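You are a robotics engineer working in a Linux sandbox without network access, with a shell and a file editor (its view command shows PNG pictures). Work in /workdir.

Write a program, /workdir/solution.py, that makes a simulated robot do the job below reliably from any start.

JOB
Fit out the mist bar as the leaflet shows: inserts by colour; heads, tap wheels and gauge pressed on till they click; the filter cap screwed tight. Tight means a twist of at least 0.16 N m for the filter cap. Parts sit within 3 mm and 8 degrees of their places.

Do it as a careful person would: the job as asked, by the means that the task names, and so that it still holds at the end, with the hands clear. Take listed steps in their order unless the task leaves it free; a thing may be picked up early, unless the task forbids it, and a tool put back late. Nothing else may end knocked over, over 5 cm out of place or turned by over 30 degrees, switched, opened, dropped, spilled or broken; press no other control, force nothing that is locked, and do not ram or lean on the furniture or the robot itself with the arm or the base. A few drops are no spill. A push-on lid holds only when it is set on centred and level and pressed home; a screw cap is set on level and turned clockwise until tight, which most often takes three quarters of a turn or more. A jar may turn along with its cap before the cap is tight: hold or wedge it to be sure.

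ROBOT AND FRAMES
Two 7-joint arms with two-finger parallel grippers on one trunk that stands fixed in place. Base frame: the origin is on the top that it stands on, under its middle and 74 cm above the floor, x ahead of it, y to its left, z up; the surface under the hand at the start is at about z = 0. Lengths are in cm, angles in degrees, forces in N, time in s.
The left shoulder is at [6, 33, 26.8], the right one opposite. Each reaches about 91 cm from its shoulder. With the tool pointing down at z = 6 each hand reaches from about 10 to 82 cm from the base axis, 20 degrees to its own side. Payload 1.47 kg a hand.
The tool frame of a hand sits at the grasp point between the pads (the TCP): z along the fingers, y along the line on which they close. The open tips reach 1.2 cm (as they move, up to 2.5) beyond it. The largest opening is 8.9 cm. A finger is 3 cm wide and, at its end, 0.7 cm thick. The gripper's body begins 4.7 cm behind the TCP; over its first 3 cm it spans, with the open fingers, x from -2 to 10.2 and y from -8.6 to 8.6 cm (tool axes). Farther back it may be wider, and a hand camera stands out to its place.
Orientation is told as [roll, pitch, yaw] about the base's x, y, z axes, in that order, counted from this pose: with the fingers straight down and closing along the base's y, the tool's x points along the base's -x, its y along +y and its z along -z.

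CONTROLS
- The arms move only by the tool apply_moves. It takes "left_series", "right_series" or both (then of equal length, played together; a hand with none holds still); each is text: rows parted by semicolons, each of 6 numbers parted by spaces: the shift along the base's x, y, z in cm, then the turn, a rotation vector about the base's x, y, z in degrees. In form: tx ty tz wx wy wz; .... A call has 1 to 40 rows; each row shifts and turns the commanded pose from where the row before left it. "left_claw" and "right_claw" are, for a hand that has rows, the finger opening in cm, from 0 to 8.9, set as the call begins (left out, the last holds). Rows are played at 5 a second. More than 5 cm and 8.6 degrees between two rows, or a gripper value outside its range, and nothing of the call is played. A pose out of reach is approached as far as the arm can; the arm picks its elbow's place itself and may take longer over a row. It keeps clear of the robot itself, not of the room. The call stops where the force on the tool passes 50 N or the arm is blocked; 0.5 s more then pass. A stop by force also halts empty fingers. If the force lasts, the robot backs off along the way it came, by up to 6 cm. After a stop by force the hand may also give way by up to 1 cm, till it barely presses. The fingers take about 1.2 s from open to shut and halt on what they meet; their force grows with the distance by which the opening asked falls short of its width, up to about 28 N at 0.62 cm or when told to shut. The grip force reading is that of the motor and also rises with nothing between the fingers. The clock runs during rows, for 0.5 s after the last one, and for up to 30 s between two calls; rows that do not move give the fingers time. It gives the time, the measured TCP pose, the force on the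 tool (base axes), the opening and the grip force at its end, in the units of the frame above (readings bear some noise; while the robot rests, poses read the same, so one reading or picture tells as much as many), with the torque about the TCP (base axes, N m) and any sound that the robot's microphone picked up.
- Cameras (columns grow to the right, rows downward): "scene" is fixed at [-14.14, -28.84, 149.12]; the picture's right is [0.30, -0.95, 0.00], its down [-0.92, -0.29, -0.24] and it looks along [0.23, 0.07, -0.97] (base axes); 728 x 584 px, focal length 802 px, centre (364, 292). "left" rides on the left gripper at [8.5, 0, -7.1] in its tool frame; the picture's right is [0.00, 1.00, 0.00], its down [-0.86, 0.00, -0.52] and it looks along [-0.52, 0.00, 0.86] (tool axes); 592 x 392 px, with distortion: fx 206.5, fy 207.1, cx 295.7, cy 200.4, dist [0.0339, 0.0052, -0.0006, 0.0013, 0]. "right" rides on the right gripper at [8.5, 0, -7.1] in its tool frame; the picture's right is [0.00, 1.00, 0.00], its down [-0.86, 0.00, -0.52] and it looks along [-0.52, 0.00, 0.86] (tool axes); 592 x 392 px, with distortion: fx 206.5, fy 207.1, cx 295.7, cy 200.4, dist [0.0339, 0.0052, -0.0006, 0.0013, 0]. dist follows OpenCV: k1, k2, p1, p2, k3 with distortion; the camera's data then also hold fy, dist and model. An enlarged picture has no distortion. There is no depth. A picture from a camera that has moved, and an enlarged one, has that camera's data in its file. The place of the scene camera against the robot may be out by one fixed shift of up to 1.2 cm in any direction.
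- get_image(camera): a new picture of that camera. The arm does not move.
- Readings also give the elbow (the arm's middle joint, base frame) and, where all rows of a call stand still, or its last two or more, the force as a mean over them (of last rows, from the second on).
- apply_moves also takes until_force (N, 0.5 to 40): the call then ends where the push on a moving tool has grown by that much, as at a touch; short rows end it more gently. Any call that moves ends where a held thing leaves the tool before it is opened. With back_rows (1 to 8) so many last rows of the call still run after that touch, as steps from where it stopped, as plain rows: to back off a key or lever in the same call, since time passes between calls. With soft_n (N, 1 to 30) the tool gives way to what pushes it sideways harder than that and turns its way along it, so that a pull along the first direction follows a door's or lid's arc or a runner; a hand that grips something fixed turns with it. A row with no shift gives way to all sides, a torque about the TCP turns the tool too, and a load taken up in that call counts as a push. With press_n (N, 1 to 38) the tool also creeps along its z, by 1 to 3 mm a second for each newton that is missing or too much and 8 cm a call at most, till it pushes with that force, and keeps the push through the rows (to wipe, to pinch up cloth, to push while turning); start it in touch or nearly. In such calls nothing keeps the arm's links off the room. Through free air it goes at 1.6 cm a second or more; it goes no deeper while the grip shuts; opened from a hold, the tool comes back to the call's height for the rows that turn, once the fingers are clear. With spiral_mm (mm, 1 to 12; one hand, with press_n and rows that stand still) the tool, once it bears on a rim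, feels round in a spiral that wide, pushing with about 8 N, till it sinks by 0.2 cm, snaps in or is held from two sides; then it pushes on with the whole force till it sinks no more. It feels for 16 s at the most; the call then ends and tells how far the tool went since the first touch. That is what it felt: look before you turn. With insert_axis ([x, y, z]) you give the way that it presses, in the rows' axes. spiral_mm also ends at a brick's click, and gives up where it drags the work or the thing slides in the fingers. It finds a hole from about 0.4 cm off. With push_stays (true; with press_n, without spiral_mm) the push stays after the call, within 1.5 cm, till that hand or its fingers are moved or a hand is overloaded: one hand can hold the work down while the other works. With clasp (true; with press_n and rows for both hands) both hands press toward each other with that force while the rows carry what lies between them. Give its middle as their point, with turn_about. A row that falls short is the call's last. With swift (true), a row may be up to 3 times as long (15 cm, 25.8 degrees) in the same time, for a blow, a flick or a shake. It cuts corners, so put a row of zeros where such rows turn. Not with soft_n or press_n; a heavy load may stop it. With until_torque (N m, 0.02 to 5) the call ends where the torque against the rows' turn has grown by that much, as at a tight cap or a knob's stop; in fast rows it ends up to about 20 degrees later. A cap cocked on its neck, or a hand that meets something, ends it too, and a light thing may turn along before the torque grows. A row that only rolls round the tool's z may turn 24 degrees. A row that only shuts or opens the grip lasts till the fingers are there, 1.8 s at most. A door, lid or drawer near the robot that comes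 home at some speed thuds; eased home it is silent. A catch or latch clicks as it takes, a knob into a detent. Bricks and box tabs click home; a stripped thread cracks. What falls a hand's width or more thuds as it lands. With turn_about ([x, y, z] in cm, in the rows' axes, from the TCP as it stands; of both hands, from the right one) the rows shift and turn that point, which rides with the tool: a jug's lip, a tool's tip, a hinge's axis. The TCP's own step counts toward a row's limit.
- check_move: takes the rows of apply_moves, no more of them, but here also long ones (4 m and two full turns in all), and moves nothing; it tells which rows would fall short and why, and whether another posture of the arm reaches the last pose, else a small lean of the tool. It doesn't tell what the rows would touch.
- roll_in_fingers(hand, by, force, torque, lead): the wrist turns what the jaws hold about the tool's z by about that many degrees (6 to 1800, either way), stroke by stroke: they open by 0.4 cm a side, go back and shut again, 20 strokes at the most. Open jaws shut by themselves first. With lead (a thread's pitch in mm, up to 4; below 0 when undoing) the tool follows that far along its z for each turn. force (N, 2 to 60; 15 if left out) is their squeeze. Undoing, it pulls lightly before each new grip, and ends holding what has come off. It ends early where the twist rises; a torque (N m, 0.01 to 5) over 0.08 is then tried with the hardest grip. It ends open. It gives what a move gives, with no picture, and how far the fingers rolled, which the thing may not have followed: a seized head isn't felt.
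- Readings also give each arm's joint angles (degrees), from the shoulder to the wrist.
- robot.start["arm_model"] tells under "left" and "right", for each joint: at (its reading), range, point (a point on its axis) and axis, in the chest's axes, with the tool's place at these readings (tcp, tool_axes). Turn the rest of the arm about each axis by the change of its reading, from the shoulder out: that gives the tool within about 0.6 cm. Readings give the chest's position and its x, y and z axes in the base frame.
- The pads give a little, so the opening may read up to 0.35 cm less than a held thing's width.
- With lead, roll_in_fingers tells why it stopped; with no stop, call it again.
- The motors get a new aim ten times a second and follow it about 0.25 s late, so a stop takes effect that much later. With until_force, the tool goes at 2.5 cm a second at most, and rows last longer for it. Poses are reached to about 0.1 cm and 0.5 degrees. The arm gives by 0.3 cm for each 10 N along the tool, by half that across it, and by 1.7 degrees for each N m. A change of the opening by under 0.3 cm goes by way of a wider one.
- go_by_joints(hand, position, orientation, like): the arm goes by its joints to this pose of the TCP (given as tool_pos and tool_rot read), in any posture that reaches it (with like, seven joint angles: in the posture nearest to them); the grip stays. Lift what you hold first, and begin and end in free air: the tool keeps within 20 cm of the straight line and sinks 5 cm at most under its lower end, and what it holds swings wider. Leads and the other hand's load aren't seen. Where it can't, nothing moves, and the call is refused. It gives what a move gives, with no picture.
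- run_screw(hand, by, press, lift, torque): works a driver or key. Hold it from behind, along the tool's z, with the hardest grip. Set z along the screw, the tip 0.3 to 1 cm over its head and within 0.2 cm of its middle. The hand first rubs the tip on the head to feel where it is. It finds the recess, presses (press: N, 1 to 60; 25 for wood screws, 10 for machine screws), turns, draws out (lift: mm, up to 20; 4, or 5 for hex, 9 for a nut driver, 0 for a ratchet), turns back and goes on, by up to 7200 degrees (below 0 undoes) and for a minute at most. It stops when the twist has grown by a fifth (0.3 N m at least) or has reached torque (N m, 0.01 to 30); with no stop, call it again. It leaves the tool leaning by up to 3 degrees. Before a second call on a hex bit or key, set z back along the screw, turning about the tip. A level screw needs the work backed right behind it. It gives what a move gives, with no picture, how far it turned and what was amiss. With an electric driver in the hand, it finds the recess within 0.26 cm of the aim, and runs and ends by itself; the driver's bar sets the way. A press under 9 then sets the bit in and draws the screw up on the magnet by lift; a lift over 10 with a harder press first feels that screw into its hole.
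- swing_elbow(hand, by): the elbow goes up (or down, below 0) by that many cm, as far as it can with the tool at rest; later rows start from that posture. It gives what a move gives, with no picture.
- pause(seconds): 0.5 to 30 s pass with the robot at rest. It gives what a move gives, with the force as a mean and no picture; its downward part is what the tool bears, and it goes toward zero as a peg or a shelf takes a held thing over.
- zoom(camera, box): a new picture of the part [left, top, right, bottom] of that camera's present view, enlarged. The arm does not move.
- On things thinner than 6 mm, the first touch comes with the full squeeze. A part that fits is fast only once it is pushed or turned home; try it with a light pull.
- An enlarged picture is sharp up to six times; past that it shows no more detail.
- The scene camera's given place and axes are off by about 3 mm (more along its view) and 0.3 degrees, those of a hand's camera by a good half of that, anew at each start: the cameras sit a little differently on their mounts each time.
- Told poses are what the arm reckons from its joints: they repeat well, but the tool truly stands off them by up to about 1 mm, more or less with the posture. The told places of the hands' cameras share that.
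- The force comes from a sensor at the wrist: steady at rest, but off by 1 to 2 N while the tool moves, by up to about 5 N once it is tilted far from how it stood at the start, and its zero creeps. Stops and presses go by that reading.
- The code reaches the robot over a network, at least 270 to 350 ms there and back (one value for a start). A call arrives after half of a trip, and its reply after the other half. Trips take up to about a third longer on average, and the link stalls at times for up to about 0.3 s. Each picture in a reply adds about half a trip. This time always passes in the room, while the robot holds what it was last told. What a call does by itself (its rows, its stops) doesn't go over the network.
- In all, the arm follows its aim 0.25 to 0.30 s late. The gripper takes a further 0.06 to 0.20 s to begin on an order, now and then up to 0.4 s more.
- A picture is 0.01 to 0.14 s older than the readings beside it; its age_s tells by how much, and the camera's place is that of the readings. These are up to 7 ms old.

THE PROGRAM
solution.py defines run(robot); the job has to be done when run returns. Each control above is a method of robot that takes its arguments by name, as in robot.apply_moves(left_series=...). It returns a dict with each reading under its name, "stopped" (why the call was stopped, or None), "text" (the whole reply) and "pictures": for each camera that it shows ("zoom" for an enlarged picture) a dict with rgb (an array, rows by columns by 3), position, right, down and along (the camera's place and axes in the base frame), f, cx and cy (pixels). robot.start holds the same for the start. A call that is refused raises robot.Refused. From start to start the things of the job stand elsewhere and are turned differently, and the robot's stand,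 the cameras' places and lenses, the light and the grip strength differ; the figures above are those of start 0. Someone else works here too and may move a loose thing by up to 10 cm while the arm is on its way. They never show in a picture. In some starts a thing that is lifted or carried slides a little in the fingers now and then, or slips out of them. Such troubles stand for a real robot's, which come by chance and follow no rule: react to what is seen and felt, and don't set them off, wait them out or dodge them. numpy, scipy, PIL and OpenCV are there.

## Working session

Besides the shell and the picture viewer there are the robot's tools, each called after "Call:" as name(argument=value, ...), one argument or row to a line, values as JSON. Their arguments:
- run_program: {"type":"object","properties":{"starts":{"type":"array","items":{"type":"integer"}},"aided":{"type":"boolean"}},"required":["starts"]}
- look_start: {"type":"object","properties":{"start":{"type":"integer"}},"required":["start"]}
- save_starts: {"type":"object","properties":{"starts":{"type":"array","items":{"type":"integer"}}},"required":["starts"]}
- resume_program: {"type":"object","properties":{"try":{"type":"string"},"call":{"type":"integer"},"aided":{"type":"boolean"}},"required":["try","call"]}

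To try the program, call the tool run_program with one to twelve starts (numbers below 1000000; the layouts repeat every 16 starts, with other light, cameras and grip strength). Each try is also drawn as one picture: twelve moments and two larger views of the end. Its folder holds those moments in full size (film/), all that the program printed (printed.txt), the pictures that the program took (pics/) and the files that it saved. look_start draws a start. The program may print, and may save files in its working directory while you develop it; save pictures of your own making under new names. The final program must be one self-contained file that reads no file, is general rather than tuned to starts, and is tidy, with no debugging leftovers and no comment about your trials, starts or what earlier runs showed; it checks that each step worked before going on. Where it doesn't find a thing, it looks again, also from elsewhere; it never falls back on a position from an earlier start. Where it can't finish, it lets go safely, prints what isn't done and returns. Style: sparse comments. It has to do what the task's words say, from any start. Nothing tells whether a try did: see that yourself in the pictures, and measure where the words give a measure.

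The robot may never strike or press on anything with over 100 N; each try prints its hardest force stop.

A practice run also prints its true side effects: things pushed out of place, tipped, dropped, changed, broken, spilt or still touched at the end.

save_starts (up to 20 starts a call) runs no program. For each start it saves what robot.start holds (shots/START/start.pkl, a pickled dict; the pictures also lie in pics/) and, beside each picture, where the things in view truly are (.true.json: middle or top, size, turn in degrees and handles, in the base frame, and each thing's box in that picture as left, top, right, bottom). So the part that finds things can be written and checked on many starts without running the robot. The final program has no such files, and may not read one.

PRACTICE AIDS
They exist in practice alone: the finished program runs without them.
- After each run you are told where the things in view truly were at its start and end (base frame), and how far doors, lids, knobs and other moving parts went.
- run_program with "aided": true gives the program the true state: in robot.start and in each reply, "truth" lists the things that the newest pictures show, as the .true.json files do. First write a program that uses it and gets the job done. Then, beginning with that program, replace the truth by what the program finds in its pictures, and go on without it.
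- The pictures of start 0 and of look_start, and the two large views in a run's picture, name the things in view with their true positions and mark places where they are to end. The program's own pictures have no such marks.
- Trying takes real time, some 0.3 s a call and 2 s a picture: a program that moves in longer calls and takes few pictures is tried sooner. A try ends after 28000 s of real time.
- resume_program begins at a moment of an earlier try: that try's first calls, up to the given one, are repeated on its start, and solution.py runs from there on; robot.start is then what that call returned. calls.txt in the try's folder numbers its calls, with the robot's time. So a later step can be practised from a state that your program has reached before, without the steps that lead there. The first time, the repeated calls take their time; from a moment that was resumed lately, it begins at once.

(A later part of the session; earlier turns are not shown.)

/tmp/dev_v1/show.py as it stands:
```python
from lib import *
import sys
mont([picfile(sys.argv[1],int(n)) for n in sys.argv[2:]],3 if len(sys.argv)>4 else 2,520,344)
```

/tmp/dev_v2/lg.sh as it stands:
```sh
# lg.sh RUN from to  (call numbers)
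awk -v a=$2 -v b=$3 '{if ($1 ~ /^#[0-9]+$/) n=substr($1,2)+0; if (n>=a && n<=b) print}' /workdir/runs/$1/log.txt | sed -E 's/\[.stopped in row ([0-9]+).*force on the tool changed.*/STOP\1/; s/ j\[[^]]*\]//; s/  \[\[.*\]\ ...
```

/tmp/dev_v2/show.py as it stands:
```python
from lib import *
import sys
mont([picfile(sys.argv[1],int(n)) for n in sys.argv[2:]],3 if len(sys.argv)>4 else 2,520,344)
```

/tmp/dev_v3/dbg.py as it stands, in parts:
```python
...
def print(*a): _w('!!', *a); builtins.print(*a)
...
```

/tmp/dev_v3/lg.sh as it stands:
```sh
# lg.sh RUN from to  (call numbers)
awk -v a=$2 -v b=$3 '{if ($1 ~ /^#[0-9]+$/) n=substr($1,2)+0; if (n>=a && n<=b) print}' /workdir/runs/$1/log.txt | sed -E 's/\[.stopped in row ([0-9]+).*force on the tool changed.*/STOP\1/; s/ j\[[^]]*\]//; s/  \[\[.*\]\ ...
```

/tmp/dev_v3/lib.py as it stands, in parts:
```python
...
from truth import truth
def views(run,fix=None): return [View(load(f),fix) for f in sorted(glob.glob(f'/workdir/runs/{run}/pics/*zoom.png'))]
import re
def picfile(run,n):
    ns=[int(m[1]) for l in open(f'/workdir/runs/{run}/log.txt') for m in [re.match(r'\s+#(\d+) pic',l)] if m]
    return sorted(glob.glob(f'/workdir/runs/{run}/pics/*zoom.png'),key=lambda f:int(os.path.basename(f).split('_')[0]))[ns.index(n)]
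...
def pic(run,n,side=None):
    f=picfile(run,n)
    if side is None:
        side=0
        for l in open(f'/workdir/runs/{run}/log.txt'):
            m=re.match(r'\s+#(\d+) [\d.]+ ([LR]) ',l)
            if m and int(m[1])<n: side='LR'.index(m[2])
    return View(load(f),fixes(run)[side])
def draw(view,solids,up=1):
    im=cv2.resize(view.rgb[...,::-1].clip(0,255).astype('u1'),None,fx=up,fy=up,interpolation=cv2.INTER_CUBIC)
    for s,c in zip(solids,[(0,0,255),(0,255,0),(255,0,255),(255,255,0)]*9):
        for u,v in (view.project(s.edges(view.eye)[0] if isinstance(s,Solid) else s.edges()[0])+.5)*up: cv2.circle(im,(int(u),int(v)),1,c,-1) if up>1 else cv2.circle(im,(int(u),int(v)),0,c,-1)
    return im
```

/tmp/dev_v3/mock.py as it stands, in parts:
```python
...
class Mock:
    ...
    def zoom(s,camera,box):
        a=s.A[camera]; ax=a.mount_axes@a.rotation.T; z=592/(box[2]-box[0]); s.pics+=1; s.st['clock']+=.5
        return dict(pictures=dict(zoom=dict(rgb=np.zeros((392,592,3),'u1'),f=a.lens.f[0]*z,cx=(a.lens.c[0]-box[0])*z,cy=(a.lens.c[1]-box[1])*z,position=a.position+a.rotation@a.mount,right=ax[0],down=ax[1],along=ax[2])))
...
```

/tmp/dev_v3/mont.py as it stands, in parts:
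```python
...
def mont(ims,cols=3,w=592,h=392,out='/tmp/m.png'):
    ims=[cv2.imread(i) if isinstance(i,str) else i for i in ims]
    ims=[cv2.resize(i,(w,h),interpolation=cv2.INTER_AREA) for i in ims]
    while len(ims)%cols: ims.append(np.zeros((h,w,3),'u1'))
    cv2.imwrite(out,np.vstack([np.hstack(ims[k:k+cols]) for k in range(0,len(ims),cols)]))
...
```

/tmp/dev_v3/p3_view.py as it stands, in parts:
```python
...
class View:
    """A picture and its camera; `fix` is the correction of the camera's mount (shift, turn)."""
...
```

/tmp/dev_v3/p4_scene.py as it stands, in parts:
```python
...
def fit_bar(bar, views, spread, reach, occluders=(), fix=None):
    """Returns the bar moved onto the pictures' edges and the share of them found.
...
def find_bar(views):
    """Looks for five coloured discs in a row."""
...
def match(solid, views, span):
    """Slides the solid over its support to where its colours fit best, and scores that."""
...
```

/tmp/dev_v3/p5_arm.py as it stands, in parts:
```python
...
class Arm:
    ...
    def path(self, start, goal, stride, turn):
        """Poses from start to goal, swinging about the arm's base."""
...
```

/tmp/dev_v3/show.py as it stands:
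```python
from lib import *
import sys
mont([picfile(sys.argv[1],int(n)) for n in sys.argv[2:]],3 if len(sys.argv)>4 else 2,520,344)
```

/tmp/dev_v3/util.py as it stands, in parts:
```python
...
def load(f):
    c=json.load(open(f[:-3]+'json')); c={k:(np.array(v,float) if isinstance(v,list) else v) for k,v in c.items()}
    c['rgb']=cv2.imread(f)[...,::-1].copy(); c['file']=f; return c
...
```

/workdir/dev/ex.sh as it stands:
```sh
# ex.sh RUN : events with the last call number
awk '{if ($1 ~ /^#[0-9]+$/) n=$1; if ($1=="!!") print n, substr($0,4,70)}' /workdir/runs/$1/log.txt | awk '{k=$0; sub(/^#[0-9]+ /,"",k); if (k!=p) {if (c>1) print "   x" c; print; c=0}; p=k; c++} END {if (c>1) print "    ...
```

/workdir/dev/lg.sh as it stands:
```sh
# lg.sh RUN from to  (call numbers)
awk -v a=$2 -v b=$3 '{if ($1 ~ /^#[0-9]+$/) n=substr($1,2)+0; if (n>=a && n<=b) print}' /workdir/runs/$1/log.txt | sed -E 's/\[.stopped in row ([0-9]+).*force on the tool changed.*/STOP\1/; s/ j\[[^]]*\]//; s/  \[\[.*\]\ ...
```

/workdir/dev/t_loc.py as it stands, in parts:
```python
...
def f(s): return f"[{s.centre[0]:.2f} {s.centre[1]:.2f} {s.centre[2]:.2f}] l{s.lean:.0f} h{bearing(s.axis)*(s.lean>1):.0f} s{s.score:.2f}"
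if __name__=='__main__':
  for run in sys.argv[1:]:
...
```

```bash
cd /workdir/dev && W=210 sh lg.sh 016_start22 146 204 | grep -v '^in_fingers\|^locate' | cut -c1-210
```

```text
  #146 pic
  #147 287.9 L [53.95 50.46 23.99 89.99 7.20] F[0.2, 0.1, -0.1] g0.00  ['stops so far: 1, the hardest at 50 N']
  #148 pic
  #149 292.0 L [13.88 50.40 24.10 90.40 6.90] F[0.0, 0.2, 0.0] g0.00  ['stops so far: 1, the hardest at 50 N']
  #150 pic
search  wheel [37.39 -15.69 8.05] -> None
  #151 295.4 L [29.99 54.00 31.93 134.80 -0.30] F[0.0, 0.1, 0.0] g0.00  ['stops so far: 1, the hardest at 50 N']
  #152 297.5 L [41.24 34.57 16.15 150.20 0.00] F[0.2, 0.2, 0.1] g0.00  ['stops so far: 1, the hardest at 50 N']
  #153 pic
  #154 300.4 L [46.26 27.99 19.07 82.15 -29.90] F[0.3, 0.2, 0.2] g0.00  ['stops so far: 1, the hardest at 50 N']
  #155 pic
  #156 304.9 L [47.34 35.09 18.96 262.65 -29.90] F[0.1, 0.0, -0.6] g0.00  ['stops so far: 1, the hardest at 50 N']
  #157 pic
hollowness None
hollowness -0.01
examine  L <wheel [46.36 31.76 1.43] l0.4 h101 s0.74> 150.00 False -> [<wheel [46.72 31.66 0.98] l21.2 h85 s0.84> [  ]]
  #158 check True
  #159 309.9 L [46.82 32.37 6.18 85.33 21.20] F[0.1, -0.2, 0.0] g4.00 claw4.0 ['stops so far: 1, the hardest at 50 N']
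  #160 pic
  #161 314.1 L [46.81 32.73 3.03 82.75 29.60] F[-0.2, 0.1, -0.3] g4.00 uf4 ['stops so far: 1, the hardest at 50 N']
  #162 316.1 L [46.81 32.74 3.04 82.75 29.60] F[-0.2, 0.2, -0.1] g2.41 claw0.0 ['stops so far: 1, the hardest at 50 N']
pick  <wheel [46.72 31.66 0.98] l21.2 h85 s0.84> <wheel y0.0> [  ] -> <left [46.79 32.74 2.99 82.69 29.67] gap4.0 fin0 room3.69 held[0.00 0.00 2.15]>
  #163 320.0 L [37.20 -15.14 9.19 90.20 0.10] F[0.3, 0.3, 0.1] g2.41  ['stops so far: 1, the hardest at 50 N']
  #164 pic
fit_bar [<bar [41.29 -15.25] 1.47> 0.43] [-0.05 0.13 -0.18 -0.16 -0.11 -0.36]
measure_held <wheel [0.05 0.37 1.87] l180.0 h41 s0.98> tilt 0.0
  #165 322.2 L [37.23 -15.57 8.26 90.10 0.60] F[-2.6, 1.5, 10.9] g2.41  ['stops so far: 1, the hardest at 50 N']
  #166 324.0 L [37.32 -15.69 7.67 90.40 0.60] F[0.3, 0.1, -0.1] g2.41 uf7 ['stops so far: 1, the hardest at 50 N', 'stopped in row 5 (left hand): the force on the tool changed by as much as was asked; the comma
  #167 326.1 L [37.58 -15.07 8.89 90.40 0.30] F[0.1, 0.2, 0.1] g2.35  ['stops so far: 1, the hardest at 50 N']
  #168 pic
fit_bar [<bar [41.17 -15.38] 0.28> 0.87] [-0.05 0.10 -0.12 -0.06 0.04 -0.27]
measure_held <wheel [-0.11 0.36 1.06] l180.0 h141 s1.00> tilt -0.0
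  #169 328.5 L [37.00 -15.94 7.39 90.20 0.40] F[-3.2, -0.3, 10.5] g2.35  ['stops so far: 1, the hardest at 50 N']
  #170 330.1 L [37.21 -16.10 7.41 90.21 0.90] F[0.3, 0.1, 1.5] g2.35 uf7 ['stops so far: 1, the hardest at 50 N', 'stopped in row 4 (left hand): the force on the tool changed by as much as was asked; the comman
  #171 332.1 L [37.50 -15.17 7.99 90.10 0.00] F[0.3, 0.1, 0.0] g2.35  ['stops so far: 1, the hardest at 50 N']
  #172 pic
fit_bar [<bar [41.16 -15.35] 0.29> 0.88] [-0.05 0.10 -0.12 -0.08 0.01 -0.29]
measure_held <wheel [-0.16 0.35 1.08] l180.0 h159 s1.00> tilt -0.0
  #173 334.1 L [37.78 -15.43 7.83 90.70 0.40] F[3.1, 5.3, 15.6] g2.35  ['stops so far: 1, the hardest at 50 N']
  #174 335.6 L [37.88 -15.50 7.84 90.80 0.70] F[0.3, 0.6, 1.6] g2.35 uf7 ['stops so far: 1, the hardest at 50 N', 'stopped in row 3 (left hand): the force on the tool changed by as much as was asked; the comman
  #175 337.7 L [37.58 -15.27 8.08 90.20 0.20] F[0.5, 0.1, 0.2] g2.35  ['stops so far: 1, the hardest at 50 N']
  #176 pic
fit_bar [<bar [41.14 -15.36] 0.30> 0.87] [-0.06 0.08 -0.09 -0.07 0.03 -0.27]
measure_held <wheel [-0.10 0.47 1.11] l180.0 h150 s0.86> tilt -0.0
  #177 339.6 L [37.90 -15.60 7.80 90.50 -0.00] F[3.9, 7.4, 16.6] g2.35  ['stops so far: 1, the hardest at 50 N']
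  #178 341.1 L [37.98 -15.69 7.84 90.60 0.40] F[0.2, 0.4, 1.6] g2.35 uf7 ['stops so far: 1, the hardest at 50 N', 'stopped in row 4 (left hand): the force on the tool changed by as much as was asked; the comman
!! the wheel does not go on
resting_place  L -0.02 <wheel y0.0> -> [22.45 -5.16 1.97 82.83 -0.02]
  #179 343.9 L [22.39 -5.07 3.99 82.70 -0.30] F[0.1, 0.2, 0.2] g2.35  ['stops so far: 1, the hardest at 50 N']
  #180 pic
measure_held <wheel [-0.17 0.32 1.13] l180.0 h153 s1.00> tilt -0.0
  #181 347.6 L [22.28 -5.23 2.53 82.70 0.10] F[0.2, 0.5, 0.7] g2.35 uf2.5 ['stops so far: 1, the hardest at 50 N', 'stopped in row 12 (left hand): the force on the tool changed by as much as was asked; the comm
  #182 349.9 L [22.28 -5.23 2.52 82.70 0.10] F[0.3, 0.2, 0.0] g3.80 claw3.7 ['stops so far: 1, the hardest at 50 N']
  #183 355.4 L [29.99 54.08 32.02 135.30 0.00] F[0.1, 0.5, 0.0] g3.80  ['stops so far: 1, the hardest at 50 N']
  #184 358.9 R [24.76 -9.92 16.14 299.70 -0.00] F[-0.4, 0.3, -0.2] g4.00  ['stops so far: 1, the hardest at 50 N']
  #185 pic
hollowness None
hollowness 0.00
examine  R <wheel [21.99 -5.02 1.40] l0.2 h49 s1.00> 300.00 False -> [<wheel [22.33 -5.35 0.86] l0.0 h155 s0.97> []]
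  #186 363.0 R [22.27 -5.30 5.72 300.20 0.00] F[-0.3, 0.3, 0.2] g4.00 claw4.0 ['stops so far: 1, the hardest at 50 N']
  #187 pic
  #188 366.9 R [22.37 -5.36 3.01 300.20 0.00] F[-0.4, 0.3, 0.2] g4.00 uf4 ['stops so far: 1, the hardest at 50 N']
  #189 369.0 R [22.38 -5.36 3.01 300.20 0.00] F[-0.4, 0.3, 0.1] g2.35 claw0.0 ['stops so far: 1, the hardest at 50 N']
pick  <wheel [22.33 -5.35 0.86] l0.0 h155 s0.97> <wheel y0.0> [] -> <right [22.33 -5.33 3.01 300.00 0.00] gap4.0 fin0 room4.23 held[0.00 0.00 2.15]>
  #190 371.6 R [37.21 -15.15 9.18 270.40 0.10] F[-0.3, 0.1, 0.2] g2.35  ['stops so far: 1, the hardest at 50 N']
  #191 pic
fit_bar [<bar [41.53 -15.02] -0.05> 0.90] [0.05 -0.05 -0.09 0.05 -0.07 0.17]
measure_held <wheel [0.09 -0.00 2.15] l180.0 h18 s0.63> tilt 0.0
  #192 373.9 R [37.14 -15.08 7.83 270.30 0.10] F[-0.5, 0.2, 1.3] g2.35  ['stops so far: 1, the hardest at 50 N']
  #193 375.2 R [37.17 -15.12 7.82 270.30 0.10] F[-0.7, 0.1, 1.8] g2.35 uf7 ['stops so far: 1, the hardest at 50 N', 'stopped in row 3 (right hand): the force on the tool changed by as much as was asked; the com
  #194 377.3 R [37.22 -15.20 9.12 270.30 0.10] F[-0.4, 0.1, 0.0] g2.35  ['stops so far: 1, the hardest at 50 N']
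  #195 pic
fit_bar [<bar [41.57 -15.03] -0.04> 0.90] [0.05 -0.07 -0.07 0.05 -0.07 0.16]
measure_held <wheel [0.09 0.03 2.15] l180.0 h49 s0.65> tilt 0.0
  #196 379.4 R [37.20 -15.11 7.86 270.30 0.00] F[0.0, 0.5, 2.6] g2.35  ['stops so far: 1, the hardest at 50 N']
  #197 380.9 R [37.30 -15.12 7.84 270.40 -0.30] F[0.0, 0.0, 1.9] g2.35 uf7 ['stops so far: 1, the hardest at 50 N', 'stopped in row 4 (right hand): the force on the tool changed by as much as was asked; the com
  #198 383.0 R [37.05 -15.27 9.14 270.20 -0.10] F[-0.3, 0.1, 0.0] g2.35  ['stops so far: 1, the hardest at 50 N']
  #199 pic
fit_bar [<bar [41.56 -15.04] -0.04> 0.89] [0.05 -0.06 -0.08 0.05 -0.07 0.16]
measure_held <wheel [0.71 0.03 1.34] l166.7 h-0 s0.90> tilt 13.3
!! the wheel has turned in the fingers
  #200 check True
resting_place  R 13.29 <wheel y0.0> -> [22.47 -5.88 2.00 300.28 13.29]
  #201 386.8 R [22.45 -5.88 4.13 300.13 13.40] F[-0.1, 0.4, 0.1] g2.35  ['stops so far: 1, the hardest at 50 N']
  #202 pic
measure_held <wheel [0.01 0.10 2.17] l179.3 h-0 s0.97> tilt 0.7
  #203 391.8 R [21.92 -5.07 3.02 300.30 0.90] F[-0.3, 0.4, 0.6] g2.35 uf2.5 ['stops so far: 1, the hardest at 50 N', 'stopped in row 18 (right hand): the force on the tool changed by as much as was asked; the c
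  #204 394.0 R [21.92 -5.08 3.01 300.30 0.90] F[-0.5, 0.1, 0.1] g3.80 claw3.7 ['stops so far: 1, the hardest at 50 N']
```

```bash
cd /workdir/dev && awk '{if ($1 ~ /^#[0-9]+$/) n=substr($1,2)+0; if (n>=214 && n<=224) print}' ../runs/016_start28/log.txt | cut -c1-330
```

```text
  #214 437.0 L [41.49 -0.13 7.21 94.10 -0.00] F[-0.3, 1.1, 1.3] g2.81 j[29, 17, 14, 124, -6] {'until_force': 17} ['heard: snap', 'stopped in row 7 (left hand): the force on the tool changed by as much as was asked; the commanded pose now li']
  #215 439.3 L [41.49 -0.13 7.20 94.10 -0.00] F[0.3, 0.1, 0.0] g3.69 j[29, 17, 14, 124, -6] {'left_claw': 3.71} 
fit  L <head y-4.4> -> True
  #216 442.6 L [18.30 -8.62 17.76 59.90 -0.20] F[0.2, 0.2, -0.3] g3.69 j[42, -4, 31, 129, 2]  
  #217 pic
locate <head [15.31 -13.63 2.63] l0.3 h-100 s0.78> 1 -> <head [15.30 -13.65 2.70] l0.0 h54 s0.87>
examine  L <head [15.50 -13.57 2.83] l0.3 h-55 s0.79> 60.00 False -> [<head [15.30 -13.65 2.70] l0.0 h54 s0.87> []]
  #218 446.3 L [15.34 -13.61 9.36 59.90 0.00] F[0.3, 0.1, -0.2] g4.40 j[47, 14, 32, 126, -11] {'left_claw': 4.400005635965087} 
  #219 pic
locate <head [15.30 -13.65 2.70] l0.0 h54 s0.87> 2 -> <head [15.30 -13.66 2.70] l0.0 h-108 s0.91>
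  #220 451.4 L [15.32 -13.72 4.12 59.90 0.00] F[0.2, 0.5, 0.0] g4.40 j[50, 22, 29, 126, -18] {'until_force': 4} 
  #221 453.5 L [15.33 -13.71 4.13 60.00 0.00] F[0.1, 0.5, 0.0] g2.81 j[50, 22, 29, 126, -18] {'left_claw': 0.0} 
pick  <head [15.30 -13.65 2.70] l0.0 h54 s0.87> <head y0.0> [] -> <left [15.30 -13.66 4.10 60.00 0.00] gap4.4 fin0 room4.29 held[0.00 0.00 1.40]>
  #222 454.8 L [15.25 -13.68 12.86 60.00 0.00] F[0.1, 0.1, -0.5] g2.81 j[45, 10, 34, 124, -8]  ['left hand out of reach, approached as far as the arm can: row 2 (row 2: the arm would meet the other arm; shor']
!! the left arm fell short of its pose
resting_place  L 0.00 <head y0.0> -> [19.00 -3.53 4.13 79.61 0.00]
  #223 456.3 L [15.27 -13.72 12.87 60.00 0.00] F[0.1, 0.2, -0.6] g2.81 j[45, 10, 34, 124, -8]  ['left hand out of reach, approached as far as the arm can: row 1 (row 1: the arm would meet the other arm; shor']
!! the left arm fell short of its pose
resting_place  L 0.00 <head y0.0> -> [19.00 -3.53 4.13 79.61 0.00]
  #224 457.7 L [15.26 -13.72 12.87 60.00 0.00] F[0.0, 0.3, -0.4] g2.81 j[45, 10, 34, 124, -8]  ['left hand out of reach, approached as far as the arm can: row 1 (row 1: the arm would meet the other arm; shor']
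!! the left arm fell short of its pose
resting_place  L 0.00 <head y0.0> -> [19.00 -3.53 4.13 79.61 0.00]
```

```bash
cd /workdir/dev && sed -i "s/sed -E '/sed -E 's\/.stops so far[^N]*N.,? ?\/\/; /" lg.sh && W=190 sh lg.sh 016_start22 28 62 | grep -v '^in_fingers' | cut -c1-190; awk '{if ($1 ~ /^#[0-9]+$/) n=substr($1,2)+0; if (n>=200 && n<=213) print}' ../runs/016_start28/log.txt | grep ' R ' | tail -3 | cut -c1-150;  grep -n ' R \[' ../runs/016_start28/log.txt | tail -3 | cut -c1-150
```

```text
  #28 38.7 R [29.93 -53.92 31.93 225.10 0.00] F[0.1, 0.2, 0.0] g8.87  
  #29 42.9 L [40.43 -13.48 14.76 90.26 -24.90] F[0.2, 0.0, 0.5] g8.87  
  #30 pic
  #31 45.6 L [35.02 -15.33 19.76 180.20 0.00] F[-0.1, -0.1, -0.2] g8.87  
  #32 pic
  #33 48.3 L [40.65 -16.76 14.64 269.97 -25.10] F[-0.2, -0.3, -0.3] g8.87  
  #34 pic
fit_bar [<bar [41.65 -15.10] 0.31> 0.46] [-0.04 0.09 -0.13 -0.14 -0.06 -0.33]
survey <bar [41.65 -15.10] 0.31> [<yellow [24.92 -25.63 1.71] l0.4 h56 s0.95> <red [34.57 -38.55 2.43] l0.2 h-65 s0.91> <red [23.86 -39.65 2.32] l0.2 h-173 s0.90> <wheel [27.54 13.52 1.77] l
  #35 61.6 L [30.01 53.94 31.93 134.60 -0.10] F[0.0, -0.1, 0.2] g8.87  
  #36 64.5 R [32.55 -7.28 16.37 300.00 -0.30] F[-0.2, -0.1, -0.2] g8.87  
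  #37 pic
locate <wheel [29.94 -2.26 0.92] l0.2 h135 s0.97> 1 -> <wheel [29.94 -2.27 0.86] l0.0 h101 s0.98>
hollowness None
hollowness 0.00
examine  R <wheel [29.88 -2.39 1.60] l0.3 h77 s0.80> 300.00 False -> [<wheel [29.94 -2.27 0.86] l0.0 h101 s0.98> []]
  #38 68.2 R [29.96 -2.35 5.76 300.20 0.10] F[0.1, 0.0, -0.2] g4.00 claw4.0 
  #39 pic
locate <wheel [29.94 -2.27 0.86] l0.0 h101 s0.98> 2 -> <wheel [29.94 -2.27 0.86] l0.0 h86 s0.45>
!! the wheel is not where it should be
  #40 71.9 R [29.81 -9.57 23.89 269.91 7.00] F[-0.1, -0.1, 0.1] g4.00  
  #41 pic
search  wheel [29.94 -2.27 0.86] -> None
  #42 77.0 R [30.00 -54.06 32.00 224.80 0.00] F[0.0, 0.0, 0.2] g4.00  
  #43 79.8 L [22.56 7.54 15.90 75.10 -0.10] F[-0.1, -0.2, 0.3] g8.87  
  #44 pic
locate <wheel [20.67 1.64 0.88] l0.8 h-84 s1.00> 1 -> <wheel [20.67 1.65 0.86] l0.0 h-87 s0.98>
hollowness None
hollowness 0.01
examine  L <wheel [21.17 1.90 1.10] l0.1 h-14 s0.88> 75.00 False -> [<wheel [20.67 1.65 0.86] l0.0 h-87 s0.98> []]
  #45 83.5 L [20.70 1.66 5.74 90.10 0.20] F[0.0, 0.0, 0.2] g4.03 claw4.0 
  #46 pic
locate <wheel [20.67 1.65 0.86] l0.0 h-87 s0.98> 2 -> <wheel [20.66 1.61 0.86] l0.0 h-88 s0.92>
  #47 87.0 L [20.69 1.61 3.05 90.10 -0.20] F[0.0, -0.1, 0.1] g4.03 uf4 
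  #48 88.9 L [20.68 1.64 3.04 90.10 -0.20] F[-0.2, -0.3, 0.1] g2.35 claw0.0 
pick  <wheel [20.67 1.65 0.86] l0.0 h-87 s0.98> <wheel y-8.8> [] -> <left [20.66 1.61 3.01 90.00 0.00] gap4.0 fin0 room0.74 held[0.00 0.00 2.15]>
  #49 91.9 L [37.30 -23.90 9.16 90.00 0.00] F[0.1, -0.4, 0.1] g2.35  
  #50 pic
fit_bar [<bar [40.96 -15.11] 3.91> 0.38] [-0.06 0.19 -0.29 -0.24 -0.05 -0.30]
measure_held <wheel [0.12 0.38 2.19] l180.0 h92 s0.98> tilt -0.0
  #51 93.8 L [37.62 -23.79 7.81 90.50 0.30] F[0.1, -0.1, 0.2] g2.35  
  #52 95.8 L [37.73 -23.88 7.10 90.50 0.10] F[0.2, -0.1, 1.0] g2.35 uf7 STOP6
  #53 102.3 L [37.15 -24.10 6.01 90.59 1.10] F[0.2, -0.3, 0.8] g2.35 {'press_n': 12, 'spiral_mm': 4} ['the left tool went since the first touch: [-0.61, -0.14, -1.09]', 'heard: snap', 'stopp
  #54 104.6 L [37.15 -24.10 6.01 90.59 1.10] F[-0.3, -0.3, -0.1] g3.28 claw3.2 
fit  L <wheel y-8.8> -> True
  #55 108.5 L [25.92 19.13 16.51 104.60 0.10] F[0.1, -0.3, 0.2] g3.28  
  #56 pic
locate <wheel [27.52 13.51 1.48] l0.7 h-121 s0.94> 1 -> <wheel [27.54 13.51 1.63] l5.0 h-117 s0.98>
hollowness None
hollowness 0.02
examine  L <wheel [27.54 13.52 1.77] l0.0 h73 s0.87> 105.00 False -> [<wheel [27.54 13.51 1.63] l5.0 h-117 s0.98> []]
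  #57 check True
  #58 111.8 L [27.41 13.36 6.72 63.70 -5.00] F[-0.2, -0.4, 0.2] g4.00 claw4.0 
  #59 pic
locate <wheel [27.54 13.51 1.63] l5.0 h-117 s0.98> 2 -> <wheel [27.46 13.54 1.76] l0.0 h-109 s0.95>
  #60 115.7 L [27.52 13.54 3.88 60.10 0.00] F[-0.1, -0.3, 0.3] g4.00 uf4 
  #61 117.8 L [27.53 13.53 3.88 60.10 0.00] F[-0.1, -0.5, 0.2] g2.35 claw0.0 
pick  <wheel [27.54 13.51 1.63] l5.0 h-117 s0.98> <wheel y-4.4> [] -> <left [27.46 13.54 3.91 60.00 0.00] gap4.0 fin0 room2.91 held[0.00 0.00 2.15]>
  #62 121.0 L [37.27 -19.47 9.07 90.10 -0.10] F[-0.1, -0.3, -0.2] g2.35  
  #202 407.6 R [41.78 -4.19 7.15 273.90 0.20] F[-0.2, -0.2, 0.4] g3.69 j[22, 13, 16, 130, -6] {'right_claw': 3.6599999999999997} 
fit  R <head y-8.8> -> True
  #203 412.4 R [29.97 -53.99 32.02 225.10 -0.20] F[-0.2, 0.0, 0.7] g3.69 j[-16, -33, -19, 130, -10]  
322:  #201 405.5 R [41.78 -4.19 7.16 273.90 0.20] F[-0.9, -0.8, 1.4] g2.76 j[22, 13, 16, 130, -5] {'until_force': 17} ['heard: snap', 'stopped in row 
323:  #202 407.6 R [41.78 -4.19 7.15 273.90 0.20] F[-0.2, -0.2, 0.4] g3.69 j[22, 13, 16, 130, -6] {'right_claw': 3.6599999999999997} 
325:  #203 412.4 R [29.97 -53.99 32.02 225.10 -0.20] F[-0.2, 0.0, 0.7] g3.69 j[-16, -33, -19, 130, -10]  
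```

```bash
cd /workdir/dev && W=260 sh lg.sh 016_start22 63 78 | grep -v '^in_fingers' | cut -c1-260; grep '^fit_bar' ../runs/016_start22/log.txt | head -2; python3 show.py 016_start22 30 32 34 50 63 164
```

```text
  #63 pic
fit_bar [<bar [41.26 -15.08] 3.44> 0.40] [-0.05 0.21 -0.32 -0.27 -0.05 -0.31]
measure_held <wheel [-0.09 0.42 2.11] l180.0 h74 s0.98> tilt 0.0
  #64 123.0 L [37.71 -19.64 7.73 90.10 -0.10] F[0.0, -0.1, 0.0] g2.35  
  #65 125.0 L [37.76 -19.68 7.08 90.60 0.10] F[-0.4, 0.2, 1.2] g2.35 uf7 STOP6
  #66 132.3 L [37.15 -19.86 5.99 90.50 0.50] F[0.0, -1.3, 0.8] g2.35 {'press_n': 12, 'spiral_mm': 4} ['the left tool went since the first touch: [-0.7, -0.1, -1.08]', 'heard: snap', 'stopped in row 3 (left hand): it sank and bears again, or is held from two si
  #67 134.4 L [37.15 -19.86 5.99 90.50 0.50] F[0.0, -0.3, 0.2] g3.19 claw3.2 
fit  L <wheel y-4.4> -> True
  #68 138.8 L [46.54 24.37 16.14 134.90 -0.20] F[-0.3, -0.1, -0.1] g3.19  
  #69 pic
locate <wheel [51.00 20.20 2.11] l0.6 h-156 s0.63> 1 -> <wheel [50.88 20.21 1.81] l24.9 h-6 s0.94>
  #70 142.7 L [47.39 19.81 19.15 8.65 -29.70] F[0.3, -0.3, -0.3] g3.19  
  #71 pic
  #72 147.1 L [54.37 19.78 19.19 173.60 -30.10] F[-0.4, -0.2, 0.2] g3.19  
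  #73 pic
locate <wheel [50.88 20.21 1.81] l24.9 h-6 s0.94> 3 -> <wheel [50.87 20.38 1.09] l32.0 h-8 s0.76>
hollowness None
hollowness 0.02
examine  L <wheel [50.73 20.44 1.26] l0.1 h-20 s0.87> 135.00 False -> [<wheel [50.87 20.38 1.09] l32.0 h-8 s0.76> [  ]]
  #74 check True
  #75 152.0 L [51.91 20.19 6.36 171.49 -31.90] F[-0.5, -0.5, 0.3] g4.00 claw4.0 
  #76 pic
locate <wheel [50.87 20.38 1.09] l32.0 h-8 s0.76> 4 -> <wheel [50.88 20.23 1.15] l31.7 h-3 s0.73>
  #77 158.1 L [52.08 20.06 2.99 170.76 -32.00] F[-0.7, -0.3, 0.3] g4.00 uf4 
  #78 160.4 L [52.09 20.06 3.00 170.76 -32.00] F[-0.5, -0.5, 0.2] g2.44 claw0.0 
pick  <wheel [50.87 20.38 1.09] l32.0 h-8 s0.76> <wheel y0.0> [  ] -> <left [52.00 20.04 2.98 170.48 -31.72] gap4.1 fin0 room4.07 held[0.00 0.00 2.15]>
fit_bar [<bar [41.62 -15.08] -0.04> 0.91] [0.05 -0.07 -0.08 0.02 -0.01 0.20]
fit_bar [<bar [41.65 -15.10] 0.31> 0.46] [-0.04 0.09 -0.13 -0.14 -0.06 -0.33]
```

View /tmp/m.png

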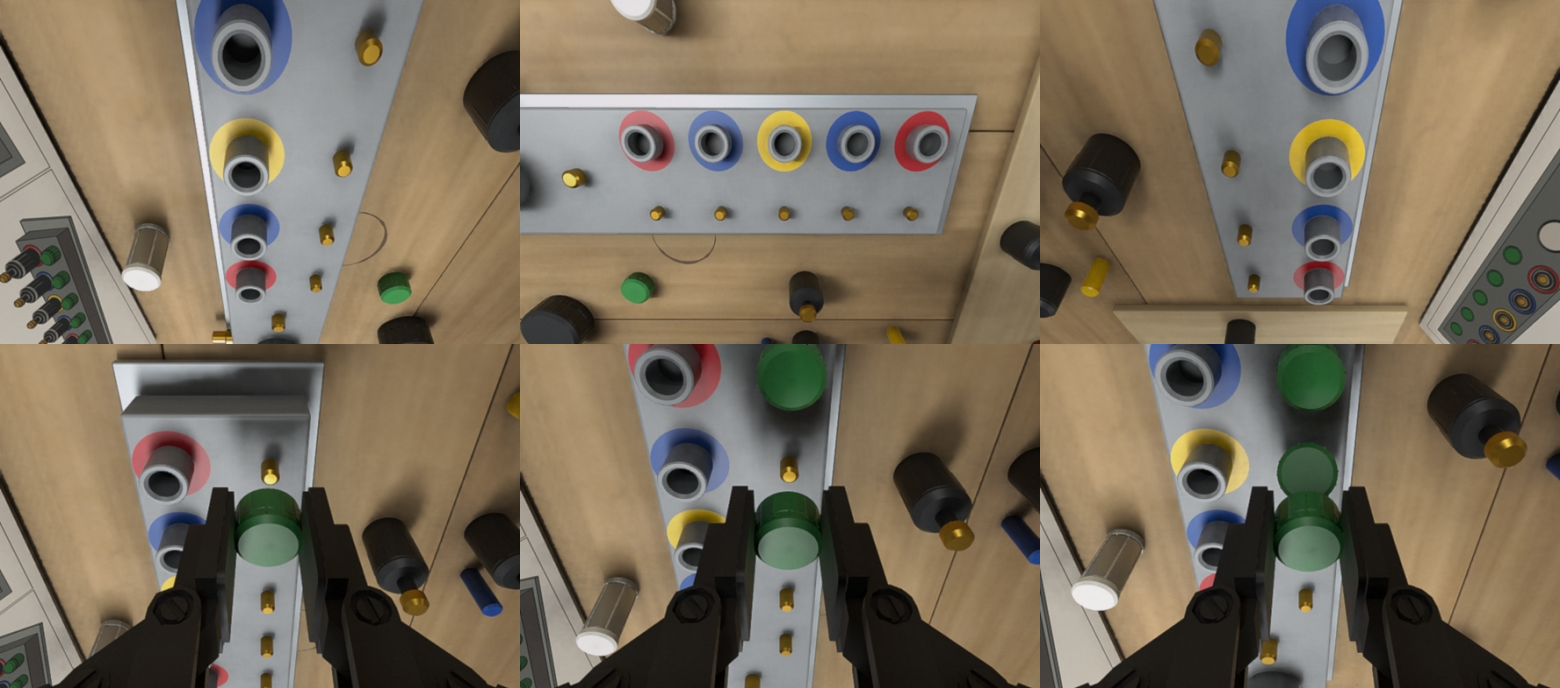

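```bash
cd /workdir/dev && W=230 sh lg.sh 016_start22 79 92 | grep -v '^in_fingers' | cut -c1-230; cat > t_cal.py <<'E'
from lib import *
import sys,re
def survey_views(run):
    out={'L':[],'R':[]}; side=None
    for l in open(f'/workdir/runs/{run}/log.txt'):
        if l.startswith('survey'): break
        m=re.match(r'\s+#(\d+) [\d.]+ ([LR]) ',l)
        if m: side=m[2]
        m=re.match(r'\s+#(\d+) pic',l)
        if m: out[side].append(int(m[1]))
    fs=sorted(glob.glob(f'/workdir/runs/{run}/pics/*zoom.png'),key=lambda f:int(os.path.basename(f).split('_')[0]))
    ns=sorted(out['L']+out['R'])
    return {s:[View(load(fs[ns.index(n)])) for n in out[s]] for s in out}
if __name__=='__main__':
  for run in sys.argv[1:]:
    V=survey_views(run); bar=find_bar(V['L'][:4]+V['R'][:4]); o=[]
    for s in 'RL':
        fix=np.zeros(6)
        for v in V[s]: v.fix=fix
        for it in range(3):
            bar,q=fit_bar(bar,V[s],1.0,.6,fix=fix); o.append(f"{s} {bar.origin[:2].round(2)} {bar.yaw:.2f} q{q:.2f} {(fix*[1,1,1,57,57,57]).round(2)}")
    print(run,*(o if os.environ.get('V') else [o[0],o[3]]),sep='\n  ')
  mont([draw(v,[bar]) for v in V['L'][4:]],3,520,344)
E
V=1 python3 t_cal.py 016_start22
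```

```text
  #79 164.9 L [37.23 -15.17 9.15 90.30 0.10] F[-0.1, -0.2, 0.0] g2.44  
  #80 pic
fit_bar [<bar [41.17 -15.35] 0.36> 0.68] [-0.05 0.09 -0.11 -0.09 -0.01 -0.30]
measure_held <wheel [-0.03 0.42 2.19] l180.0 h6 s0.96> tilt 0.0
  #81 166.8 L [37.15 -15.45 7.86 90.30 0.10] F[-0.2, 0.0, 0.1] g2.44  
  #82 169.1 L [37.28 -15.35 6.64 90.40 -0.10] F[-0.9, 2.7, 4.7] g2.44 uf7 
  #83 171.3 L [37.20 -15.62 5.98 90.30 0.30] F[-5.7, 5.3, 16.6] g2.35 uf17 
  #84 172.5 L [37.20 -15.49 5.52 90.30 -0.10] F[0.5, 0.5, 1.8] g2.73 claw3.2 ['stopped in row 2 (left hand): the force on the tool passed its limit at 50 N (the readings are from after the ']
  #85 173.7 L [37.19 -15.49 9.31 90.30 0.00] F[-0.1, -0.1, -0.1] g2.67  []
  #86 175.8 L [37.20 -15.50 9.31 90.30 0.00] F[-0.2, 0.0, 0.0] g0.00 claw0.0 []
  #87 179.4 L [37.39 -15.69 8.05 90.30 0.10] F[-0.7, 1.1, 2.9] g0.00 uf26 STOP14
press  L <wheel y0.0> 26 -> 0.89
!! the wheel is not where it should be
  #88 184.1 L [30.01 53.98 31.90 135.10 0.10] F[0.2, -0.3, 0.0] g0.00  []
  #89 186.1 R [37.23 -22.95 23.87 269.89 6.70] F[-0.2, 0.2, -0.1] g4.00  []
  #90 pic
  #91 188.8 R [33.80 -28.43 23.99 270.31 7.50] F[-0.3, 0.4, 0.0] g4.00  []
  #92 pic
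016_start22
  R [ 41.62 -15.08] -0.04 q0.91 [ 0.05 -0.07 -0.08  0.02 -0.01  0.2 ]
  R [ 41.62 -15.08] -0.07 q0.91 [ 0.05 -0.07 -0.08  0.02 -0.02  0.23]
  R [ 41.62 -15.08] -0.08 q0.91 [ 0.05 -0.07 -0.08  0.02 -0.03  0.24]
  L [ 41.65 -15.1 ] 0.31 q0.46 [-0.04  0.09 -0.13 -0.14 -0.06 -0.33]
  L [ 41.41 -15.26] 0.11 q0.91 [-0.27  0.22 -0.03 -0.03 -0.09 -0.16]
  L [ 41.41 -15.26] 0.11 q0.90 [-0.27  0.22 -0.03 -0.03 -0.09 -0.14]
```

View /tmp/m.png

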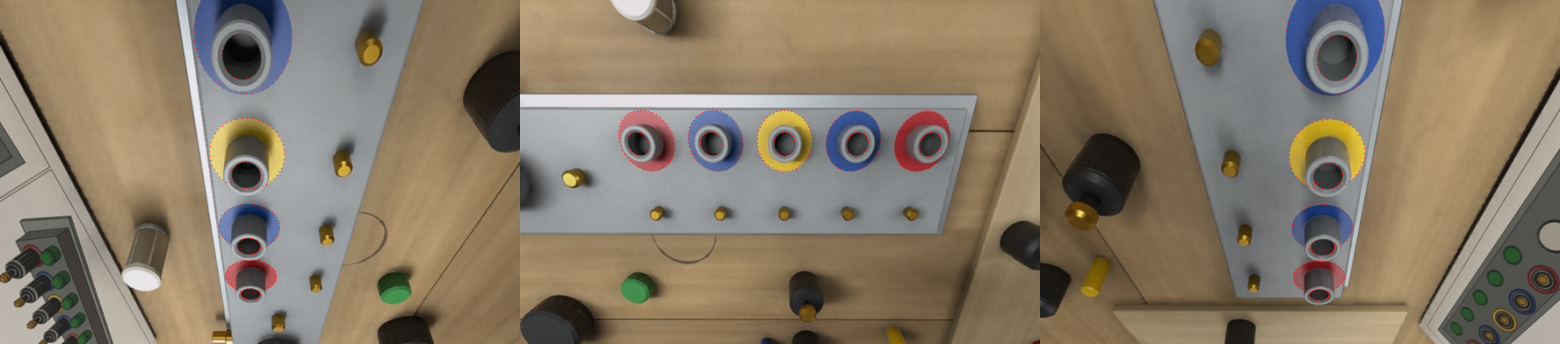

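```bash
cd /workdir/dev && W=170 sh lg.sh 016_start24 230 240 | cut -c1-170; echo; W=170 sh lg.sh 016_start24 487 497 | cut -c1-170; echo; W=200 sh lg.sh 016_start15 298 309 | cut -c1-200; grep '^survey' ../runs/016_start15/log.txt | grep -o '<gauge[^>]*>'; sh ex.sh 016_start9;  grep -h -B1 'fell short' ../runs/016_start9/log.txt ../runs/016_start22/log.txt | grep '#' | head -3 | cut -c1-260
```

```text
  #230 check False
  #231 check False
  #232 check False
  #233 check False
  #234 check False
  #235 check False
  #236 check False
!! there is no way to grip the red insert
  #237 447.6 R [15.77 -34.50 17.33 195.23 -25.20] F[0.1, 0.3, 0.4] g0.00  
  #238 pic
locate <red [14.82 -34.75 1.58] l0.3 h36 s0.94> 1 -> <red [14.77 -34.76 1.50] l0.0 h66 s0.95>
examine  R <red [14.77 -34.76 1.50] l0.0 h83 s0.94> 195.00 False -> [<red [14.77 -34.76 1.50] l0.0 h66 s0.95> []]
  #239 check False
  #240 check False

  #487 737.1 L [41.06 14.54 8.57 90.80 -0.20] F[0.0, 0.6, 1.3] g2.36 uf3.5 STOP10
  #488 739.8 L [41.06 14.53 8.56 90.80 -0.20] F[0.1, 0.3, 0.5] g3.24 claw3.2 
  #489 741.1 L [41.05 14.54 11.90 90.80 -0.20] F[0.2, 0.2, 0.6] g3.24  
  #490 743.1 L [41.04 14.54 11.89 90.80 -0.20] F[0.3, 0.1, 0.5] g0.00 claw0.0 
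  #491 746.3 L [41.11 14.53 9.64 90.80 -0.10] F[-0.2, 0.3, 0.9] g0.00 uf3 STOP12
press  L <screen y19.2> 3 -> 0.00
fit  L <screen y19.2> -> True
  #492 749.2 L [13.25 21.26 17.35 60.10 -14.70] F[0.3, 0.5, 0.3] g0.00  
  #493 pic
!! the cap is not where it should be
  #494 751.5 L [12.51 17.53 25.06 89.95 -14.90] F[-0.3, 0.4, 0.6] g0.00  
  #495 pic
search  cap [12.59 19.79 1.64] -> None
  #496 754.2 L [13.23 21.08 17.33 60.13 -15.20] F[0.1, 0.4, 0.7] g0.00  
  #497 pic
!! the cap is not where it should be

  #298 633.0 R [45.94 -45.43 5.05 224.90 0.00] F[0.0, 0.1, 0.6] g2.81 claw0.0 
pick  <head [45.89 -45.46 3.60] l0.0 h128 s0.99> <head y8.8> [] -> <right [45.93 -45.44 5.00 225.00 0.00] gap4.4 fin0 room2.41 held[0.00 0.00 1.40]>
  #299 637.6 R [39.24 -7.25 12.12 276.50 0.10] F[0.1, 0.0, 0.4] g2.81  
  #300 pic
fit_bar [<bar [40.09 -16.08] 6.62> 0.87] [0.07 -0.04 -0.15 -0.12 0.18 0.14]
in_fingers <head [39.24 -7.26 10.67] l0.1 h-83 s0.00> -> <head [39.17 -7.17 10.63] l0.1 h-76 s0.86>
measure_held <head [0.08 -0.06 1.49] l180.0 h11 s0.86> tilt 0.0
  #301 639.7 R [39.18 -7.43 10.87 276.00 0.10] F[0.1, 0.0, 0.4] g2.81  
  #302 643.0 R [39.15 -7.41 7.89 276.50 0.10] F[-0.6, -0.6, 3.5] g2.81 uf7 
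  #303 645.2 R [39.14 -7.37 6.98 276.10 -0.10] F[1.0, 2.2, -3.6] g2.81 uf17 ['heard: snap', 'stopped in row 7 (right hand): the force on the tool changed by as much as was asked; the commanded pose no
  #304 647.8 R [39.15 -7.36 6.98 276.10 -0.10] F[0.1, 0.1, 0.5] g3.70 claw3.7 
fit  R <head y8.8> -> True
!! the gauge is not where it should be
  #305 649.7 R [36.76 -9.98 24.11 270.20 6.90] F[0.1, 0.1, 0.5] g3.70  
  #306 pic
  #307 651.8 R [34.15 -13.41 23.97 269.70 6.80] F[0.0, 0.1, 0.4] g3.70  
  #308 pic
  #309 655.0 R [29.97 -53.97 32.03 225.30 0.20] F[0.1, 0.3, 0.5] g3.70  
#326 the left arm fell short of its pose
#326 the gauge is not where it should be
#365 the screen does not go down to its seat
  #326 641.8 L [32.33 42.40 13.53 167.03 -15.10] F[0.7, -0.5, -0.5] g0.00 j[-29, -19, 14, 150, -2]  ['stopped in row 7 (left hand): the held thing left the tool; the commanded pose is now the measured one']
  #1169 2158.2 L [11.81 19.68 18.18 63.94 -23.60] F[0.6, 0.5, 0.1] g3.28 j[175, 118, -125, 157, 40]  ['left hand out of reach, approached as far as the arm can: row 10 (row 10: joint 1, 2 at its end (1 is at the s', 'stops so far: 1, the hardest at 50 N']
  #1170 2159.7 L [21.91 21.70 22.02 84.36 -16.70] F[0.5, 0.6, 0.1] g3.28 j[144, 98, -131, 152, 39]  ["left hand out of reach, approached as far as the arm can: row 3 (row 3: the arm would meet the robot's body; s", 'stops so far: 1, the hardest at 50 N']
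```

```bash
cd /workdir/dev && W=170 sh lg.sh 016_start30 92 100 | cut -c1-170; echo;  W=170 sh lg.sh 016_start30 294 300 | cut -c1-170; echo; W=190 sh lg.sh 016_start30 660 684 | cut -c1-190; grep -c 'check False' ../runs/016_start30/log.txt; grep -c 'check True' ../runs/016_start30/log.txt
```

```text
  #92 check False
  #93 check False
  #94 check False
  #95 check False
  #96 check False
  #97 check False
  #98 check False
!! there is no way to grip the wheel
  #99 175.4 L [17.16 30.12 16.71 134.90 -25.10] F[-0.2, -0.2, -0.1] g3.28  
  #100 pic
locate <wheel [16.39 30.72 0.90] l0.2 h11 s0.98> 1 -> <wheel [16.37 30.73 0.86] l0.0 h24 s0.97>
hollowness None
hollowness 0.02
examine  L <wheel [16.37 30.73 0.86] l0.0 h25 s0.95> 135.00 False -> [<wheel [16.37 30.73 0.86] l0.0 h24 s0.97> []]

  #294 check False
  #295 check False
  #296 check False
  #297 check False
  #298 check False
!! there is no way to grip the yellow insert
  #299 318.1 R [12.96 -25.90 17.28 254.82 -25.00] F[0.1, -0.3, 0.0] g0.00  
  #300 pic
locate <yellow [12.63 -27.03 1.64] l0.1 h-65 s0.97> 1 -> <yellow [12.60 -27.12 1.50] l0.0 h-85 s0.99>
examine  R <yellow [12.62 -27.09 1.50] l0.0 h-51 s1.00> 255.00 False -> [<yellow [12.60 -27.12 1.50] l0.0 h-85 s0.99> []]

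  #660 948.2 L [40.37 9.31 12.44 85.20 0.10] F[0.3, 0.7, -0.6] g0.00 claw0.0 
  #661 951.3 L [40.37 9.30 10.29 85.20 0.10] F[0.1, 0.0, 0.4] g0.00 uf4 STOP11
press  L <cap y19.2> 4 -> 0.05
fit  L <cap y19.2> -> True
  #662 953.9 L [17.15 30.00 16.66 135.10 -25.10] F[0.1, 0.3, -0.5] g0.00  
  #663 pic
locate <wheel [16.40 30.73 0.89] l0.2 h18 s0.96> 1 -> <wheel [16.39 30.74 0.86] l0.0 h26 s0.94>
hollowness None
hollowness 0.02
examine  L <wheel [16.36 30.72 0.86] l0.0 h32 s0.98> 135.00 False -> [<wheel [16.39 30.74 0.86] l0.0 h26 s0.94> []]
  #664 check False
  #665 check True
  #666 957.1 L [16.51 30.63 5.83 119.85 -30.00] F[2.5, -0.9, 0.4] g4.08 claw4.0 
  #667 pic
locate <wheel [16.39 30.74 0.86] l0.0 h26 s0.94> 2 -> <wheel [16.37 30.70 0.86] l0.0 h121 s0.93>
  #668 959.6 L [16.43 30.73 5.29 119.95 -29.90] F[2.3, -1.0, 0.8] g4.08 uf4 ["left hand out of reach, approached as far as the arm can: row 4 (row 4: the arm would meet the robot's body; s"]
!! the fingers did not get down around the wheel
  #669 961.6 L [17.22 30.24 16.66 149.94 -25.00] F[-0.1, 0.5, -1.0] g4.00  
  #670 pic
locate <wheel [16.39 30.72 0.88] l0.2 h-92 s0.97> 1 -> <wheel [16.38 30.73 0.86] l0.0 h-101 s0.95>
  #671 964.7 L [17.93 34.02 18.08 244.35 -30.30] F[-0.2, 0.5, -0.3] g4.00  
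  #672 pic
  #673 968.2 L [16.66 27.08 18.00 93.60 -29.80] F[0.0, 0.4, -0.7] g4.00  
  #674 pic
locate <wheel [16.38 30.73 0.86] l0.0 h-101 s0.95> 3 -> <wheel [16.34 30.77 0.86] l0.0 h-90 s0.96>
hollowness None
hollowness 0.01
examine  L <wheel [16.37 30.70 0.86] l0.0 h121 s0.93> 150.00 True -> [<wheel [16.34 30.77 0.86] l0.0 h-90 s0.96> [  ]]
  #675 check False
  #676 check True
  #677 972.3 L [16.39 30.77 5.75 165.30 -30.00] F[-0.2, 0.5, -0.8] g4.00 claw4.0 
  #678 pic
locate <wheel [16.34 30.77 0.86] l0.0 h-90 s0.96> 4 -> <wheel [16.35 30.77 0.86] l0.0 h-110 s0.93>
  #679 975.9 L [16.42 30.70 3.17 164.75 -30.00] F[-0.1, 0.5, -0.4] g4.00 uf4 
  #680 978.0 L [16.42 30.71 3.17 164.75 -29.90] F[-0.2, 0.5, -0.1] g2.36 claw0.0 
pick  <wheel [16.34 30.77 0.86] l0.0 h-90 s0.96> <wheel y8.8> [  ] -> <left [16.40 30.76 3.14 165.00 -30.00] gap4.0 fin-30 room1.68 held[1.10 0.00 2.00]>
  #681 check False
  #682 check False
  #683 check False
  #684 check False
20979
14
```

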